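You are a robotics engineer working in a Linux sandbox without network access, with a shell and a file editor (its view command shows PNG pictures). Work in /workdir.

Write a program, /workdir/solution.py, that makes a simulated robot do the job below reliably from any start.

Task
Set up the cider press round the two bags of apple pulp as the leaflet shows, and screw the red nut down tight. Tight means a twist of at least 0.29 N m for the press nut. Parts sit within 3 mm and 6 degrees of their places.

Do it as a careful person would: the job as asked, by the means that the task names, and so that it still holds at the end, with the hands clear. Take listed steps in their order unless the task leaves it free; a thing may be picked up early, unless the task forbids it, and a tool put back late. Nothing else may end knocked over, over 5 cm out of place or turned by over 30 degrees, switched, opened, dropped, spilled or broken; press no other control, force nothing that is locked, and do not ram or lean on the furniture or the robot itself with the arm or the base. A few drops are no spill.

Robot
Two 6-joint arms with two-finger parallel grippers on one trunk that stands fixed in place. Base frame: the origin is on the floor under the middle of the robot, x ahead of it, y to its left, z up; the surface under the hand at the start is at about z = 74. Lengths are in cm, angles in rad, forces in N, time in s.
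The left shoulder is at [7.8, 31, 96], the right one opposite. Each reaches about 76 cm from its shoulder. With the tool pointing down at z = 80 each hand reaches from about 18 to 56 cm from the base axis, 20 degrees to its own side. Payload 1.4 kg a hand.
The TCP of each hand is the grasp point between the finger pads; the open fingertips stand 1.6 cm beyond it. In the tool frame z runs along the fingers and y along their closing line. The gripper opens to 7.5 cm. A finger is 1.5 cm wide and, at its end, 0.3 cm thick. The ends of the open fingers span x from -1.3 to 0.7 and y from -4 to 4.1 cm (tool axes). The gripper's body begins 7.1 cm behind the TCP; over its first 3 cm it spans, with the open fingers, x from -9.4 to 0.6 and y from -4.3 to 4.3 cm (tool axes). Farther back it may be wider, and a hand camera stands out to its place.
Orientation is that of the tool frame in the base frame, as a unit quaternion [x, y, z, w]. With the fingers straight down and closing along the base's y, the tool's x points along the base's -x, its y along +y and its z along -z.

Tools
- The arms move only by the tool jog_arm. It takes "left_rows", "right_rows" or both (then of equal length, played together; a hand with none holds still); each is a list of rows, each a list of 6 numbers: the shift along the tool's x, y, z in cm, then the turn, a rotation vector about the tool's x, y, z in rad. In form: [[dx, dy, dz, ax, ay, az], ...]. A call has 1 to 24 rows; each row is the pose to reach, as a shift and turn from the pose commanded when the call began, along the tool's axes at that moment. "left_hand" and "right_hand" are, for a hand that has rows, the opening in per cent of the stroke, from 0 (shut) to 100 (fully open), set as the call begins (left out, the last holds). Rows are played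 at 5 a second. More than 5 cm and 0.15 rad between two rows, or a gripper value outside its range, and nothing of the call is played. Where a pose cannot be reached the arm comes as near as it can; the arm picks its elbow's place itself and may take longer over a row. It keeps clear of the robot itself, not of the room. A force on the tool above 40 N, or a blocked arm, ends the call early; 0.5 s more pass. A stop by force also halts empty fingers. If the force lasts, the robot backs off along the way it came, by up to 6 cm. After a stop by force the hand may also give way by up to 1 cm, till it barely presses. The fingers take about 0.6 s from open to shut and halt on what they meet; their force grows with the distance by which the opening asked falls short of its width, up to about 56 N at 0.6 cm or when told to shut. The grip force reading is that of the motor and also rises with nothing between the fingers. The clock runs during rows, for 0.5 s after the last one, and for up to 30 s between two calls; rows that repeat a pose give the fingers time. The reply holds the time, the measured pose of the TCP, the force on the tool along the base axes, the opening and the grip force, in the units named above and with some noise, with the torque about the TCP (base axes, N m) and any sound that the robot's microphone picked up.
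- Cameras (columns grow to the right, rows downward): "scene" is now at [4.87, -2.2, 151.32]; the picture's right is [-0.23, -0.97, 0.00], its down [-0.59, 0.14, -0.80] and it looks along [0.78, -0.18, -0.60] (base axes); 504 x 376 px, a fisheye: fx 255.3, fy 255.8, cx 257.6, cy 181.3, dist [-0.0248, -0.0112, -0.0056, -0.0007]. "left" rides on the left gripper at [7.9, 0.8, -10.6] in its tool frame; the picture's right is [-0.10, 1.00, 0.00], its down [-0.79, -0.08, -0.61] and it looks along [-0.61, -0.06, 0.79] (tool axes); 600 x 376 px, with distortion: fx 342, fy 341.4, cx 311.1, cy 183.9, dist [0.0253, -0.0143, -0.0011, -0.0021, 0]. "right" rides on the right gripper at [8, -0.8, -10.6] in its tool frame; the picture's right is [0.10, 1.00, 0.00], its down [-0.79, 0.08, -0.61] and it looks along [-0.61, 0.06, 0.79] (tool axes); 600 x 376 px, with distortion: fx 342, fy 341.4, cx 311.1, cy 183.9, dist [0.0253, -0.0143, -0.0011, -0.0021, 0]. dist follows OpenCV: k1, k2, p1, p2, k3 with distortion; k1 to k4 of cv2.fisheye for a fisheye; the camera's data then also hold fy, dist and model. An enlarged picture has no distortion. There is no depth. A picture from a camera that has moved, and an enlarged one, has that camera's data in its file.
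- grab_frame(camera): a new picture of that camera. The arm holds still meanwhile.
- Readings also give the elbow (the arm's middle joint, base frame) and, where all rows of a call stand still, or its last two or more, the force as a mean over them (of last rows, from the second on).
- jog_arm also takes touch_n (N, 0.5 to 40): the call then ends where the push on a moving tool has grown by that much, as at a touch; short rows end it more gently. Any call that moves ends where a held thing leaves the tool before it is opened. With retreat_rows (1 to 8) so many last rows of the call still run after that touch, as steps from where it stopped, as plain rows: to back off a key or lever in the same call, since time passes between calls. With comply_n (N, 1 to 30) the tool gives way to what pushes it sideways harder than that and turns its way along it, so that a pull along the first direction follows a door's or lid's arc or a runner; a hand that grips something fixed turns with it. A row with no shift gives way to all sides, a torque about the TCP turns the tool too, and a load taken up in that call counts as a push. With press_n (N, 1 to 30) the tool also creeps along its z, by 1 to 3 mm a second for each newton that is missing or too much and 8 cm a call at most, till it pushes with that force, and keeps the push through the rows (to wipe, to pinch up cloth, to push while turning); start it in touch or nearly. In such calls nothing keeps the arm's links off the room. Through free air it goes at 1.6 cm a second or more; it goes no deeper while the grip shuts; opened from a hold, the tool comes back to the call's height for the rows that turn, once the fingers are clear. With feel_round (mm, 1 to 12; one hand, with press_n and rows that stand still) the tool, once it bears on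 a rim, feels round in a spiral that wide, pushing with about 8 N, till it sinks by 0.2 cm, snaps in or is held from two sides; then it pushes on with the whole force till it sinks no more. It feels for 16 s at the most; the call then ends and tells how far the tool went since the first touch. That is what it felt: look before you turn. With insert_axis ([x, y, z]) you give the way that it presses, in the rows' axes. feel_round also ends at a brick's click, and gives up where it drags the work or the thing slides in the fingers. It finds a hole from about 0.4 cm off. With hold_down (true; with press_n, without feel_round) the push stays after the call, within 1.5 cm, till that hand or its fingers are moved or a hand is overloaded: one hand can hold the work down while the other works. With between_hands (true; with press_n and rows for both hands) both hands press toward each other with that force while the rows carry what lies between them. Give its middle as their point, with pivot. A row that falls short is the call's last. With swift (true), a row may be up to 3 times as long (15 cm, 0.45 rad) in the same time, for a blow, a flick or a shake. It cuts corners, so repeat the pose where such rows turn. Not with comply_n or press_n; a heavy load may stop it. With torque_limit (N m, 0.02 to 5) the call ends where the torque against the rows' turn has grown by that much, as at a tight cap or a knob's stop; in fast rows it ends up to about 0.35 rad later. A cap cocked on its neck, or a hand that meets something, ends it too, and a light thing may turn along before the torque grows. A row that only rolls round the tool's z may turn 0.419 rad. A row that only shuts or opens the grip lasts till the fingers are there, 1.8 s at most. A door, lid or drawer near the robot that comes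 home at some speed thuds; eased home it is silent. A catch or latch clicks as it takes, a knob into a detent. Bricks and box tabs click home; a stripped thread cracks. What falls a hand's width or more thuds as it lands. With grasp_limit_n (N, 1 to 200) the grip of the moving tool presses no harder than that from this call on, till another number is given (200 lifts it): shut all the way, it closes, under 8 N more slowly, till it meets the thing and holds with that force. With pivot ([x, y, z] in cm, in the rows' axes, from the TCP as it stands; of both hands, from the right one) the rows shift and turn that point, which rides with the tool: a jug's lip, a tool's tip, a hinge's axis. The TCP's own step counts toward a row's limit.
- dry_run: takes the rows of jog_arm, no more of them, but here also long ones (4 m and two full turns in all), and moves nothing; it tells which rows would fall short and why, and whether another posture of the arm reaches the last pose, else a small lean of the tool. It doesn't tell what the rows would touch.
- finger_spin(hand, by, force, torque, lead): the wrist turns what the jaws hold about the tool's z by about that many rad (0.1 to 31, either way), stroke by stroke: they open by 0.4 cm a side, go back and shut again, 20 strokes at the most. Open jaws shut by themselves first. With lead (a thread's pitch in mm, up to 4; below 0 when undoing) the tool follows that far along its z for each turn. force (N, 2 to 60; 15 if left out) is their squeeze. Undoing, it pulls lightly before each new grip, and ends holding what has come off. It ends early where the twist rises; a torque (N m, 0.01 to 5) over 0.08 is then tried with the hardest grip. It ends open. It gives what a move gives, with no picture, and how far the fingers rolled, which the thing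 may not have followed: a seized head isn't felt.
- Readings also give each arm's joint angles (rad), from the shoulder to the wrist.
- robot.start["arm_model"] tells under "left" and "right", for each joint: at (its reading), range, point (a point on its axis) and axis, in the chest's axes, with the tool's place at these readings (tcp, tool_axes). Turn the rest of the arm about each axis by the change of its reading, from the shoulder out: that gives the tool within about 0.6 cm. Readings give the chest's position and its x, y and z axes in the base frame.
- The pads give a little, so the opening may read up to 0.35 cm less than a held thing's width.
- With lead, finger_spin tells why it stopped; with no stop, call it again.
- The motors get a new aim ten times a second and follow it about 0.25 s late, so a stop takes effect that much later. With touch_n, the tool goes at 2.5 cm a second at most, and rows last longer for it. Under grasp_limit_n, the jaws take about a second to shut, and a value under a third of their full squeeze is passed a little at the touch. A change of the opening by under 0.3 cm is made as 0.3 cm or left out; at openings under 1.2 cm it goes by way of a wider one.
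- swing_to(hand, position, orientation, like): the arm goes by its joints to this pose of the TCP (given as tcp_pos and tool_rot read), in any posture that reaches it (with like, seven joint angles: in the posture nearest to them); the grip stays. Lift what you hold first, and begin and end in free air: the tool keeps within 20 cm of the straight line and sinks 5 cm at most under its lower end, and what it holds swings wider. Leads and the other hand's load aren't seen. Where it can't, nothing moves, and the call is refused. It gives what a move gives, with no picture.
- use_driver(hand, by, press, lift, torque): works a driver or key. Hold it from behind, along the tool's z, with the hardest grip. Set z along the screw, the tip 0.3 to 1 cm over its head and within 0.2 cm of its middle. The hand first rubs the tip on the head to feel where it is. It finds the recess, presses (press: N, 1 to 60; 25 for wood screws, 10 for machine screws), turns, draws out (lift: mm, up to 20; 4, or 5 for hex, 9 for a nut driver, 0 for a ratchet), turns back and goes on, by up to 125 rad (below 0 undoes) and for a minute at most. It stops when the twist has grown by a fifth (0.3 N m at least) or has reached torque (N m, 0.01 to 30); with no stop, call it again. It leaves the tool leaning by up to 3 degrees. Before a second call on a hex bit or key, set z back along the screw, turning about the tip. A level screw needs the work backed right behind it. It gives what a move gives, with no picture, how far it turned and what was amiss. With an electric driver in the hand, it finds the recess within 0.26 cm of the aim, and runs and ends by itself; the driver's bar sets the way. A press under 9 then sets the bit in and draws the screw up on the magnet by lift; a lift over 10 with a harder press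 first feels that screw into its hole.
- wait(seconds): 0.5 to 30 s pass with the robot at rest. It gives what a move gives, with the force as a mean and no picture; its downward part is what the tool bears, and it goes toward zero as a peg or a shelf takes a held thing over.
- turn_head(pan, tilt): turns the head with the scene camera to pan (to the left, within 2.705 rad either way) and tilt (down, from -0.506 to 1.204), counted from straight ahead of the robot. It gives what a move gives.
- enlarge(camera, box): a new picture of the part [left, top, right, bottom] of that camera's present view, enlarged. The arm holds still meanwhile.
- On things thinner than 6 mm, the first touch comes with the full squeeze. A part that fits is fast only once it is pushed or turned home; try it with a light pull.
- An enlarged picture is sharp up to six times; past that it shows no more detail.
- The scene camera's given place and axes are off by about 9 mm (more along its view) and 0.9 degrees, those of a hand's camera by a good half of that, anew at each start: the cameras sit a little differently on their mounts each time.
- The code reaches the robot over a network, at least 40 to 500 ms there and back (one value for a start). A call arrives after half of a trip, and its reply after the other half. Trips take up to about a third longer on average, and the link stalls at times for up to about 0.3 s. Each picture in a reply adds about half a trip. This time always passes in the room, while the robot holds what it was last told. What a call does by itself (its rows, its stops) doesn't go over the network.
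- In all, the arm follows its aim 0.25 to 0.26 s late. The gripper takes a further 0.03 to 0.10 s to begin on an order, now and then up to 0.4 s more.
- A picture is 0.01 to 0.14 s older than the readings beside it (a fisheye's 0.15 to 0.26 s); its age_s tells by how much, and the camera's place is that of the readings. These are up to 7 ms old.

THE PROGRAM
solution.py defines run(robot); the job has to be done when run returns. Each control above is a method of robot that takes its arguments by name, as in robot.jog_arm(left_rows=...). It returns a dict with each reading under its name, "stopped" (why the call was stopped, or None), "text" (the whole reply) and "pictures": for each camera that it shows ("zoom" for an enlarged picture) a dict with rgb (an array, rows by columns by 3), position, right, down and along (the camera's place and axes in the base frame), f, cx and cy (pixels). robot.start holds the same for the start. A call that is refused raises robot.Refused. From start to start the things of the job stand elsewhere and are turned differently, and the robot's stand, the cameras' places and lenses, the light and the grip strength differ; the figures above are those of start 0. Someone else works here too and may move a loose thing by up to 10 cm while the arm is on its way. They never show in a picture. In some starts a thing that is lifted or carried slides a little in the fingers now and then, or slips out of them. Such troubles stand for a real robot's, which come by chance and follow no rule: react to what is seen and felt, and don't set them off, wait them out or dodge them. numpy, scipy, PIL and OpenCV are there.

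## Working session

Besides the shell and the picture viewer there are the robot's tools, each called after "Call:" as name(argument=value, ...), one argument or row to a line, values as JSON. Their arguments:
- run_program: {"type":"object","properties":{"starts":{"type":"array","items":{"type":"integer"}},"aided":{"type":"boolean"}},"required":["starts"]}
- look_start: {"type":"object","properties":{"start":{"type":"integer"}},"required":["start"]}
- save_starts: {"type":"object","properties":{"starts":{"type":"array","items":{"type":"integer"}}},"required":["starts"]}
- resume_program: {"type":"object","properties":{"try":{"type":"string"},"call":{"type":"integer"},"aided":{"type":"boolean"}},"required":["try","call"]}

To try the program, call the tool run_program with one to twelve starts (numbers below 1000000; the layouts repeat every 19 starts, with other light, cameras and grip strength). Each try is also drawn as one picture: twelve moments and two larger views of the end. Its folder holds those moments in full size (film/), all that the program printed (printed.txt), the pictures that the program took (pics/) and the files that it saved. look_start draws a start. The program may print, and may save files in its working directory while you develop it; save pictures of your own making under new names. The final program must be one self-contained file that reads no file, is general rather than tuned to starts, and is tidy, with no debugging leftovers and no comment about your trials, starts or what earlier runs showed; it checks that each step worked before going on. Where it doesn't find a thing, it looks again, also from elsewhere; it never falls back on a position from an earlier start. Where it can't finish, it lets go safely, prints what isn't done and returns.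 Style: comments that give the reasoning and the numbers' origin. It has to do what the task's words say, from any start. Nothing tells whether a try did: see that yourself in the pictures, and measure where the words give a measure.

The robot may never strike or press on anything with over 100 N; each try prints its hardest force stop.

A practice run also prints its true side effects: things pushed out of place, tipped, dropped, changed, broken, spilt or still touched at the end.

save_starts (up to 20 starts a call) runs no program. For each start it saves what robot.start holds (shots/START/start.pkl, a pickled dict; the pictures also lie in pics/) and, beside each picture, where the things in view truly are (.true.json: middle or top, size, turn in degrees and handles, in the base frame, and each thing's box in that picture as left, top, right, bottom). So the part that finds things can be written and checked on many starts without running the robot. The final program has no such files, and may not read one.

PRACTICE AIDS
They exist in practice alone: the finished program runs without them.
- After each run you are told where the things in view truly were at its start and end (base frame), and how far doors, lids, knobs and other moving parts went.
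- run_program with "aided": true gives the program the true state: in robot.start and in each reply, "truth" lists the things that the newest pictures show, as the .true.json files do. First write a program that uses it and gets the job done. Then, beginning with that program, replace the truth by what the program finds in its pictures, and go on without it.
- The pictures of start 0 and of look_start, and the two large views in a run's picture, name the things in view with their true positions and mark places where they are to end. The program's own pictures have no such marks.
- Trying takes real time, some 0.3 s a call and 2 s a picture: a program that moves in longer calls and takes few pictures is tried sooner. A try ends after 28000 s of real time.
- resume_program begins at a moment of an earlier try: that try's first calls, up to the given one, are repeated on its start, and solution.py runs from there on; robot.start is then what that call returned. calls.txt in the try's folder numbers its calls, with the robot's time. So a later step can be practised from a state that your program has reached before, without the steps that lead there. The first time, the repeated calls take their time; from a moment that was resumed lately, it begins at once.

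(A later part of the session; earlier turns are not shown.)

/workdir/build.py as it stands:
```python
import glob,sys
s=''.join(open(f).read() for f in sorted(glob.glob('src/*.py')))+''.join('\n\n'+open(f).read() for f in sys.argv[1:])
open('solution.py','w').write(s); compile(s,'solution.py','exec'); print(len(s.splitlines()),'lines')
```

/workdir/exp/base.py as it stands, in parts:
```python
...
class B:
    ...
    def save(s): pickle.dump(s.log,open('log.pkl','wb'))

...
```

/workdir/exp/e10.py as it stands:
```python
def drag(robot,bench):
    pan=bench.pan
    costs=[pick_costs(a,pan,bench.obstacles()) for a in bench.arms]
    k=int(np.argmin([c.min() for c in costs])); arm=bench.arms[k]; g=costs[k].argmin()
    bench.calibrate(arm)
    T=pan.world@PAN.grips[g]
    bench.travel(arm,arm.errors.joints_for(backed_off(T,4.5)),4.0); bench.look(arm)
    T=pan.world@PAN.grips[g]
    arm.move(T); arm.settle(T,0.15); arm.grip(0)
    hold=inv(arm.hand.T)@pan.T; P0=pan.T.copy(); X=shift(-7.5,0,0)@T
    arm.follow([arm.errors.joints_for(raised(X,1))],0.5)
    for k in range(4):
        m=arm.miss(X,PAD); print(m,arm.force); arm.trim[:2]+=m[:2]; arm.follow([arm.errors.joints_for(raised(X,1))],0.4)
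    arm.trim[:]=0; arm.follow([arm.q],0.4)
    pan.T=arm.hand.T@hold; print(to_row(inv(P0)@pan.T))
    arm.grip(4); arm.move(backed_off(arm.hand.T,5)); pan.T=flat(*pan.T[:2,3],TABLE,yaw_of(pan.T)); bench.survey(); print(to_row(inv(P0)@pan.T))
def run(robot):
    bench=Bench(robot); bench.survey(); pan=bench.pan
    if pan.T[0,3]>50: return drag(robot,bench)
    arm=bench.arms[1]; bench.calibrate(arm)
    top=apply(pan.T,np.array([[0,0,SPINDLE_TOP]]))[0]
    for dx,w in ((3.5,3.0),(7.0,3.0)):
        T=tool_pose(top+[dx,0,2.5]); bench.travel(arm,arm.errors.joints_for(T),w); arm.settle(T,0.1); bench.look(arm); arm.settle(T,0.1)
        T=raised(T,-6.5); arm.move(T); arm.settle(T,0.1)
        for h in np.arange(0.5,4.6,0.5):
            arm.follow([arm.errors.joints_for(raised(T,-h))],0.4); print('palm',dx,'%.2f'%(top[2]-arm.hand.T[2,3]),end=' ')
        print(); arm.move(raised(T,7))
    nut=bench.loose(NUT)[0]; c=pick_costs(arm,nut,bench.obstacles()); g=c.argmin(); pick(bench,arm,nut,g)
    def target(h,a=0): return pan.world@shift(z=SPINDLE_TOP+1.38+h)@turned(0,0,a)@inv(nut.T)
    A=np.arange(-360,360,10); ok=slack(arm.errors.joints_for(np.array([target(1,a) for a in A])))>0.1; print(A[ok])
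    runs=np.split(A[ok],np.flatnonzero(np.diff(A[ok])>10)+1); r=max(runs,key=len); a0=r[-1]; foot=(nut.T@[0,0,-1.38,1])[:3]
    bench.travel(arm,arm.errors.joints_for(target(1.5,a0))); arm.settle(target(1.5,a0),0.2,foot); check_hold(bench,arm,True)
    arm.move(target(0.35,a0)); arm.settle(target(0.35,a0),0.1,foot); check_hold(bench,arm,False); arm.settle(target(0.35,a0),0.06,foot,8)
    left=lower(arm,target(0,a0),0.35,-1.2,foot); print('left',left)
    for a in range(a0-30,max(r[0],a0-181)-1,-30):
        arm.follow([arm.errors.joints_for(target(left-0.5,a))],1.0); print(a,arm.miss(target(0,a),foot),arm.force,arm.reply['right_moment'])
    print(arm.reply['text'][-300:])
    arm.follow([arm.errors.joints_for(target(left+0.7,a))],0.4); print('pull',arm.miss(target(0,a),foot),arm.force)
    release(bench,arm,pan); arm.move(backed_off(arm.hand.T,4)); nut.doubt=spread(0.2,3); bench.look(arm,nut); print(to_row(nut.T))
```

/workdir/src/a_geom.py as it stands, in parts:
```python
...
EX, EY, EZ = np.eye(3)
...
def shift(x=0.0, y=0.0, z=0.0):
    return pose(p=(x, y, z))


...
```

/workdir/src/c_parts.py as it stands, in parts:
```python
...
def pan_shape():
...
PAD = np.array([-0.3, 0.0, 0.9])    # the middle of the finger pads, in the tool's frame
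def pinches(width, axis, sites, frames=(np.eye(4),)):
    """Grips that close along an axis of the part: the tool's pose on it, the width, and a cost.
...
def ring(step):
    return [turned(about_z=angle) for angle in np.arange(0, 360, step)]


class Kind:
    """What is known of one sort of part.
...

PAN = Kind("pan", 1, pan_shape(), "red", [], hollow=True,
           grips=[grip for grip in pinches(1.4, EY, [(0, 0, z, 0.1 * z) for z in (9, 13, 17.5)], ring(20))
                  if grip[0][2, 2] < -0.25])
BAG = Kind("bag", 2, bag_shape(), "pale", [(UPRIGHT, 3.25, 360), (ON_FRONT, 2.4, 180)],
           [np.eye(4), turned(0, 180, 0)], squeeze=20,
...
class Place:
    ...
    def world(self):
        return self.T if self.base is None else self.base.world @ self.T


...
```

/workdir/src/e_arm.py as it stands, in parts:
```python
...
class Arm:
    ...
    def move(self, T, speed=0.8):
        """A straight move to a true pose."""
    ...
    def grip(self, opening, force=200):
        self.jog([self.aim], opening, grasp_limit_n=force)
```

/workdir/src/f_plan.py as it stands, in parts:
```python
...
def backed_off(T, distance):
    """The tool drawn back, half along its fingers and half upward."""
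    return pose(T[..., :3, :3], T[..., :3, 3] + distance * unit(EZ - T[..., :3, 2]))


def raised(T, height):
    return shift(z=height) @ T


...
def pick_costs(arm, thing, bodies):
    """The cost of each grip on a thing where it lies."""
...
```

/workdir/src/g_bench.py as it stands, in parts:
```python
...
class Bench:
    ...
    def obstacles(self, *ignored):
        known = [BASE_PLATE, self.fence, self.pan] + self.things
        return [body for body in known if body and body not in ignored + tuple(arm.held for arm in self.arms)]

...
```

View /workdir/pics/m.png

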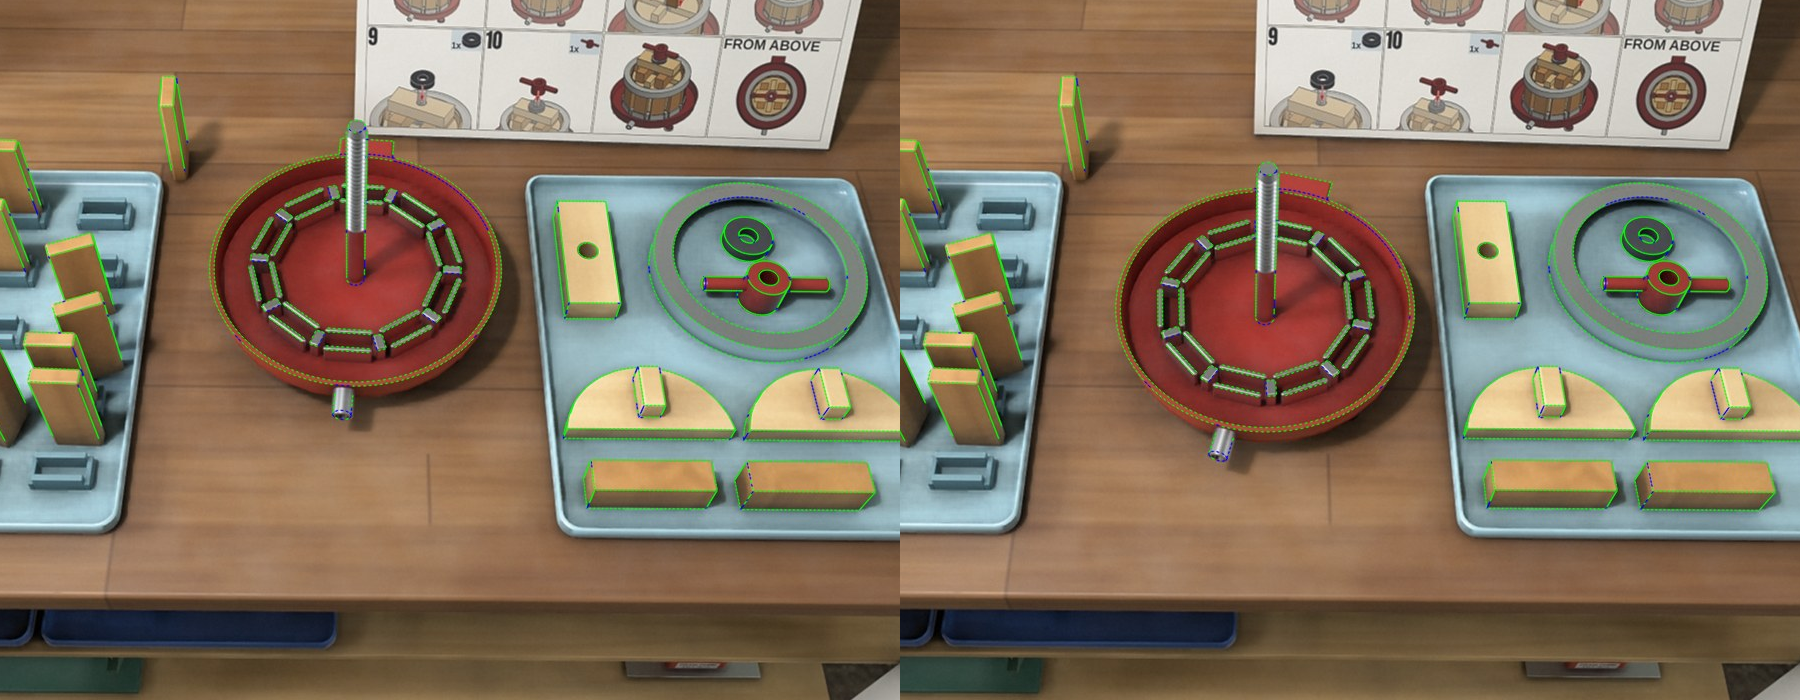

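View /workdir/runs/018_start22/film.png

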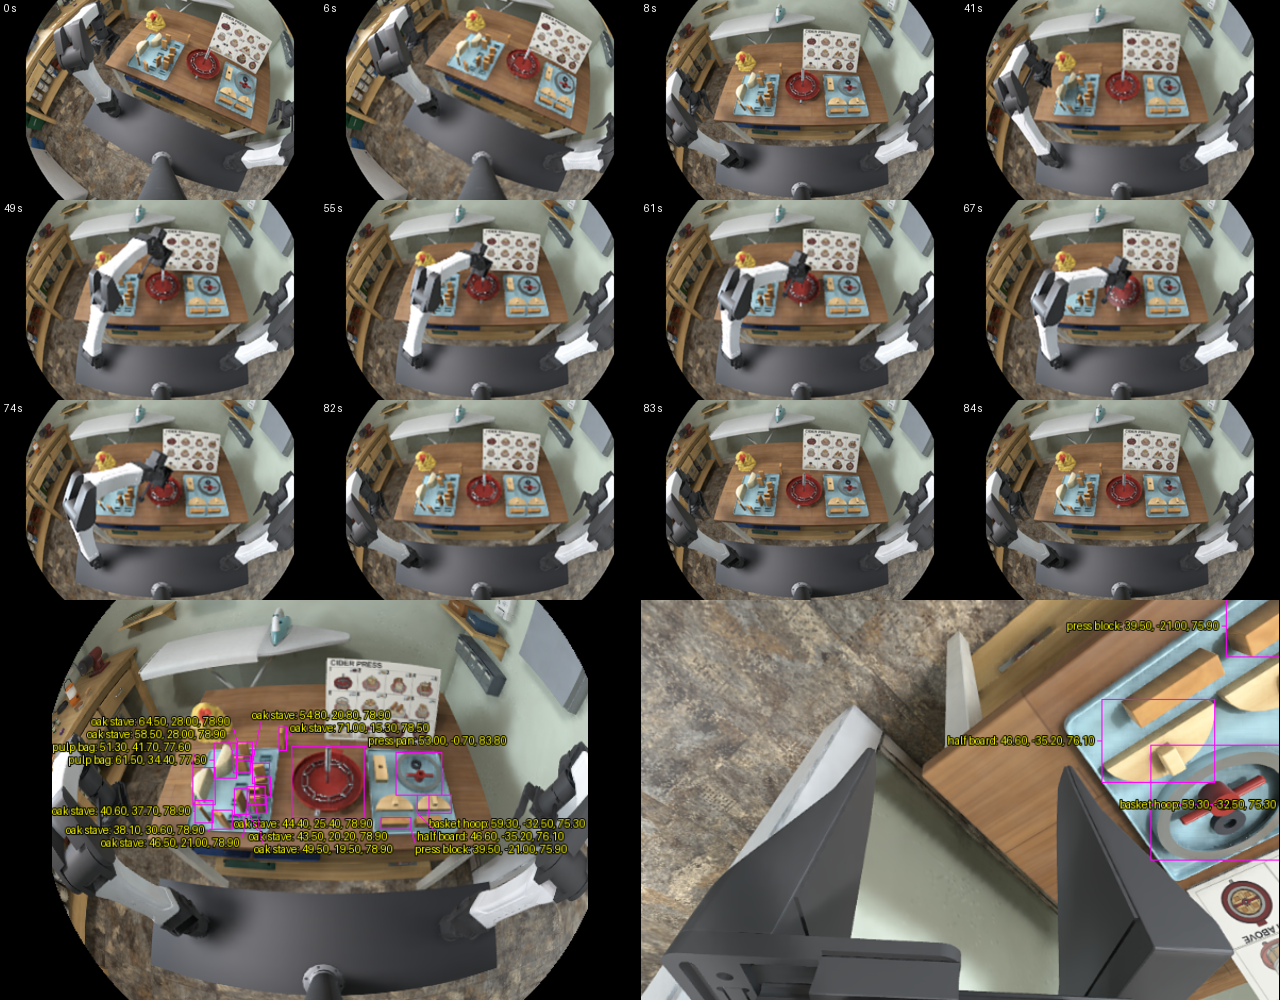

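```bash
cd /workdir
python3 - <<'E'
s=open('src/c_parts.py').read()
a=s.index('PAN = Kind('); b=s.index('BAG = Kind(')
s=s[:a]+'''PAN = Kind("pan", 1, pan_shape(), "red", [], hollow=True,
           grips=[grip for grip in pinches(0.34, EY, [(0, 11.06, 4.75, 0)], ring(9)) if grip[0][2, 2] < -0.7])
'''+s[b:]
open('src/c_parts.py','w').write(s)
s=open('exp/e10.py').read()
s=s.replace("costs=[pick_costs(a,pan,bench.obstacles()) for a in bench.arms]","site=(pan.world@PAN.grips@np.r_[PAD,1])[:,:3]-pan.T[:3,3]; costs=[pick_costs(a,pan,bench.obstacles())+np.abs(np.arctan2(site[:,1],-site[:,0]))*5 for a in bench.arms]; print(site[costs[0].argmin()],costs[0].min(),costs[1].min())")
s=s.replace("backed_off(T,4.5)),4.0)","backed_off(T,4.5)),2.0)").replace("arm.grip(4)","arm.grip(1.5)").replace("raised(X,1)","X").replace("shift(-7.5,0,0)","shift(-8,0,0)").replace("range(4):\n        m=","range(2):\n        m=")
s=s.replace("((3.5,3.0),(7.0,3.0))","((0,3.0),(-3.0,3.0))").replace("print('palm',dx,'%.2f'","print('%.2f'").replace("arm.move(raised(T,7))","arm.move(raised(T,6))")
open('exp/e10.py','w').write(s)
E
python3 build.py exp/dbg.py exp/e10.py
```

```text
1805 lines
```

Call:
run_program(
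  starts=[22,12],
)

```text
start 22: the program ran to its end; ended at 96 s after 44 calls; force stops 0; side effects: none; picture: runs/019_start22/film.png
truly, at the start (base frame, cm): press pan middle [56.7, 0.0, 83.8], turned -94.0 degrees; oak stave middle [44.4, 25.4, 78.9], turned -15.0 degrees; oak stave middle [40.6, 37.7, 78.9], turned 47.0 degrees; oak stave middle [38.1, 30.6, 78.9], turned 68.0 degrees; oak stave middle [58.5, 28.0, 78.9], turned -90.0 degrees; oak stave middle [64.5, 28.0, 78.9], turned -90.0 degrees; oak stave middle [43.5, 20.2, 78.9], turned -91.0 degrees; oak stave middle [46.5, 21.0, 78.9], turned -90.0 degrees; oak stave middle [54.8, 20.8, 78.9], turned 110.0 degrees; oak stave middle [49.5, 19.5, 78.9], turned -70.0 degrees; oak stave middle [71.0, 15.3, 78.5], turned -177.0 degrees; basket hoop middle [59.3, -32.5, 75.3], turned -90.0 degrees; pulp bag middle [61.5, 34.4, 77.6], turned 174.0 degrees; half board middle [46.6, -35.2, 76.1], turned -90.0 degrees; press block middle [39.5, -21.0, 75.9], turned 0.0 degrees; pulp bag middle [51.3, 41.7, 77.6], turned -5.0 degrees
truly, at the end (base frame, cm): press pan middle [48.6, -0.5, 83.8], turned -97.0 degrees; oak stave middle [44.4, 25.4, 78.9], turned -15.0 degrees; oak stave middle [40.6, 37.7, 78.9], turned 47.0 degrees; oak stave middle [38.1, 30.6, 78.9], turned 68.0 degrees; oak stave middle [58.5, 28.0, 78.9], turned -90.0 degrees; oak stave middle [64.5, 28.0, 78.9], turned -90.0 degrees; oak stave middle [43.5, 20.2, 78.9], turned -91.0 degrees; oak stave middle [46.5, 21.0, 78.9], turned -90.0 degrees; oak stave middle [54.8, 20.8, 78.9], turned 110.0 degrees; oak stave middle [49.5, 19.5, 78.9], turned -70.0 degrees; oak stave middle [71.0, 15.3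, 78.5], turned -177.0 degrees; basket hoop middle [59.3, -32.5, 75.3], turned -90.0 degrees; pulp bag middle [61.5, 34.4, 77.6], turned 174.0 degrees; half board middle [46.6, -35.2, 76.1], turned -90.0 degrees; press block middle [39.5, -21.0, 75.9], turned 0.0 degrees; pulp bag middle [51.3, 41.7, 77.6], turned -5.0 degrees
  L1 survey 20 things 29s
[-11.02  -0.94   4.75] 1.5384797285413832 0.8982410805767927
  L2 t52 r 0.00 0.85 hand [ 0.92  0.29 -0.18 -3.08  0.48  2.29]
  L3 t58 r 0.00 0.89 hand [ 0.3  -0.41  0.11 -1.05  0.91 -0.2 ]
[-5.74 -0.83 -0.24 -0.05  0.19  0.02] [14.4  3.1  0.7]
[-0.31 -0.74 -0.48 -0.06  0.21  0.03] [11.6  0.4 -4.1]
[ 0.71 -7.57  2.67  0.18  0.09 -0.06]
  L4 survey 20 things 2s
[ 1.06 -8.05  0.    0.   -0.   -0.06]

start 12: the program crashed; ended at 195 s after 98 calls; force stops 0; side effects: press nut is still touched; picture: runs/019_start12/film.png
truly, at the start (base frame, cm): press pan middle [36.4, -11.0, 83.8], turned -90.0 degrees; oak stave middle [22.4, 15.4, 78.9], turned 105.0 degrees; oak stave middle [39.8, 16.8, 78.9], turned -78.0 degrees; oak stave middle [28.2, 18.9, 78.9], turned 67.0 degrees; oak stave middle [39.6, 33.2, 78.9], turned 176.0 degrees; oak stave middle [54.6, 1.2, 78.5], turned 49.0 degrees; oak stave middle [40.5, 11.9, 78.9], turned -85.0 degrees; oak stave middle [31.5, 11.0, 78.9], turned -90.0 degrees; oak stave middle [37.5, 11.0, 78.9], turned -90.0 degrees; oak stave middle [43.5, 11.0, 78.9], turned -90.0 degrees; oak stave middle [44.8, 14.9, 78.9], turned 173.0 degrees; basket hoop middle [44.3, -42.5, 75.3], turned -90.0 degrees; pulp bag middle [49.1, 28.5, 77.6], turned -144.0 degrees; half board middle [31.6, -45.2, 76.1], turned -90.0 degrees; press block middle [24.5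, -31.0, 75.9], turned 0.0 degrees; pulp bag middle [26.9, 27.8, 77.6], turned 16.0 degrees
truly, at the end (base frame, cm): press pan middle [42.2, -14.5, 83.8], turned -90.0 degrees; oak stave middle [22.4, 15.4, 78.9], turned 105.0 degrees; oak stave middle [39.8, 16.8, 78.9], turned -78.0 degrees; oak stave middle [28.2, 18.9, 78.9], turned 67.0 degrees; oak stave middle [39.6, 33.2, 78.9], turned 176.0 degrees; oak stave middle [54.6, 1.2, 78.5], turned 49.0 degrees; oak stave middle [40.5, 11.9, 78.9], turned -85.0 degrees; oak stave middle [31.5, 11.0, 78.9], turned -90.0 degrees; oak stave middle [37.5, 11.0, 78.9], turned -90.0 degrees; oak stave middle [43.5, 11.0, 78.9], turned -90.0 degrees; oak stave middle [44.8, 14.9, 78.9], turned 173.0 degrees; basket hoop middle [44.3, -42.5, 75.3], turned -90.0 degrees; pulp bag middle [49.1, 28.5, 77.6], turned -144.0 degrees; half board middle [31.6, -45.2, 76.1], turned -90.0 degrees; press block middle [24.5, -31.0, 75.9], turned 0.0 degrees; pulp bag middle [26.9, 27.8, 77.6], turned 16.0 degrees
  L1 survey 20 things 31s
  L2 t49 r 0.00 0.85 hand [-0.3  -0.18 -0.26  1.6  -1.88 -1.13]
  L3 t54 r 0.00 0.82 hand [-0.55  0.01  0.24 -0.02  0.59 -0.08]
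  L4 t61 r 0.00 0.89 hand [ 0.06  0.07  0.12  0.54  0.21 -0.15]
  L5 t67 r 0.00 0.89 hand [-0.14  0.09 -0.15  0.06 -0.08 -0.03]
4.43 4.93 5.47 5.90 6.28 6.29 6.32 6.35 6.35 
  L6 t102 r 0.00 0.90 hand [-0.14 -0.09  0.01  0.13  0.05  0.08]
4.41 4.97 5.35 5.95 6.29 6.31 6.34 6.35 6.39 
  L7 t140 r 0.86 0.88 hand [ 0.23  0.02  0.22  0.18  0.47 -0.08] nut [ 0.08 -0.03  0.22 -0.01  0.01 -0.03] [0.1  0.09 0.13]
  L8 t143 r 0.83 0.89 hand [ 0.04 -0.01  0.03  0.04  0.15  0.02] nut [ 0.02 -0.02  0.01 -0.08  0.04  0.16] [0.08 0.07 0.1 ]
  gripped 3.2 3.32 52.1
[-330 -320 -310 -180 -170 -160   30   40   50  180  190  200]
  L9 t172 r 0.74 0.85 hand [-0.07  0.01  0.03 -0.19 -0.24  0.02] nut [-0.09  0.    0.01 -0.03 -0.16 -0.5 ] [0.03 0.01 0.04]
  L10 t178 r 0.78 0.84 hand [-0.1   0.   -0.02  0.07 -0.19 -0.12] nut [ 0.    0.   -0.   -0.05 -0.01 -0.12] [0.03 0.01 0.04]
   h 0.15 [ 0.02 -0.07 -0.12] [-3.3 -2.  -4.6]
   h -0.05 [ 0.03  0.08 -0.16] [ 0.3  0.  -1.7]
   h -0.25 [-0.01  0.07 -0.18] [-1.6 -1.5 -2.5]
   h -0.45 [-0.04 -0.04 -0.26] [ 1.3  0.2 -1.5]
   h -0.65 [-0.08 -0.11 -0.35] [ 1.4  0.3 -0.6]
   h -1.15 [ 0.01  0.02 -0.39] [0.3 0.9 0.9]
   h -1.20 [-0.    0.03 -0.44] [1.7 0.9 1.2]
left -0.7619716203700718
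: 51.6
right_joint angles: [0.473, 0.426, 0.0, 1.415, 1.319, 1.536, -1.979]
right_elbow: [17.49, -24.1, 120.01]
right joints allow a turn about the tool's z of: [4.189, 0.0]
chest position: [0.01, -0.0, 96.03]
chest axes: [[1.0, 0.0, 0.0], [0.0, 1.0, 0.0], [0.0, 0.0, 1.0]]
head pan, tilt: [0.0, 1.0]
Traceback (most recent call last):
  File "solution.py", line 1804, in run
    arm.follow([arm.errors.joints_for(target(left+0.7,a))],0.4); print('pull',arm.miss(target(0,a),foot),arm.force)
                                                      ^
UnboundLocalError: cannot access local variable 'a' where it is not associated with a value
```

```bash
cd /workdir; python3 - <<'E'
from PIL import Image
d='runs/019_start12/'
W=Image.new('RGB',(1800,1130))
W.paste(Image.open(d+'L001.jpg').resize((900,470)),(0,0)); W.paste(Image.open('runs/018_start12/L001.jpg').resize((900,470)),(900,0))
W.paste(Image.open(d+'L008.jpg'),(0,500)); W.paste(Image.open(d+'L010.jpg'),(900,500)); W.save('pics/m.png')
E
```

```text
(no output)
```

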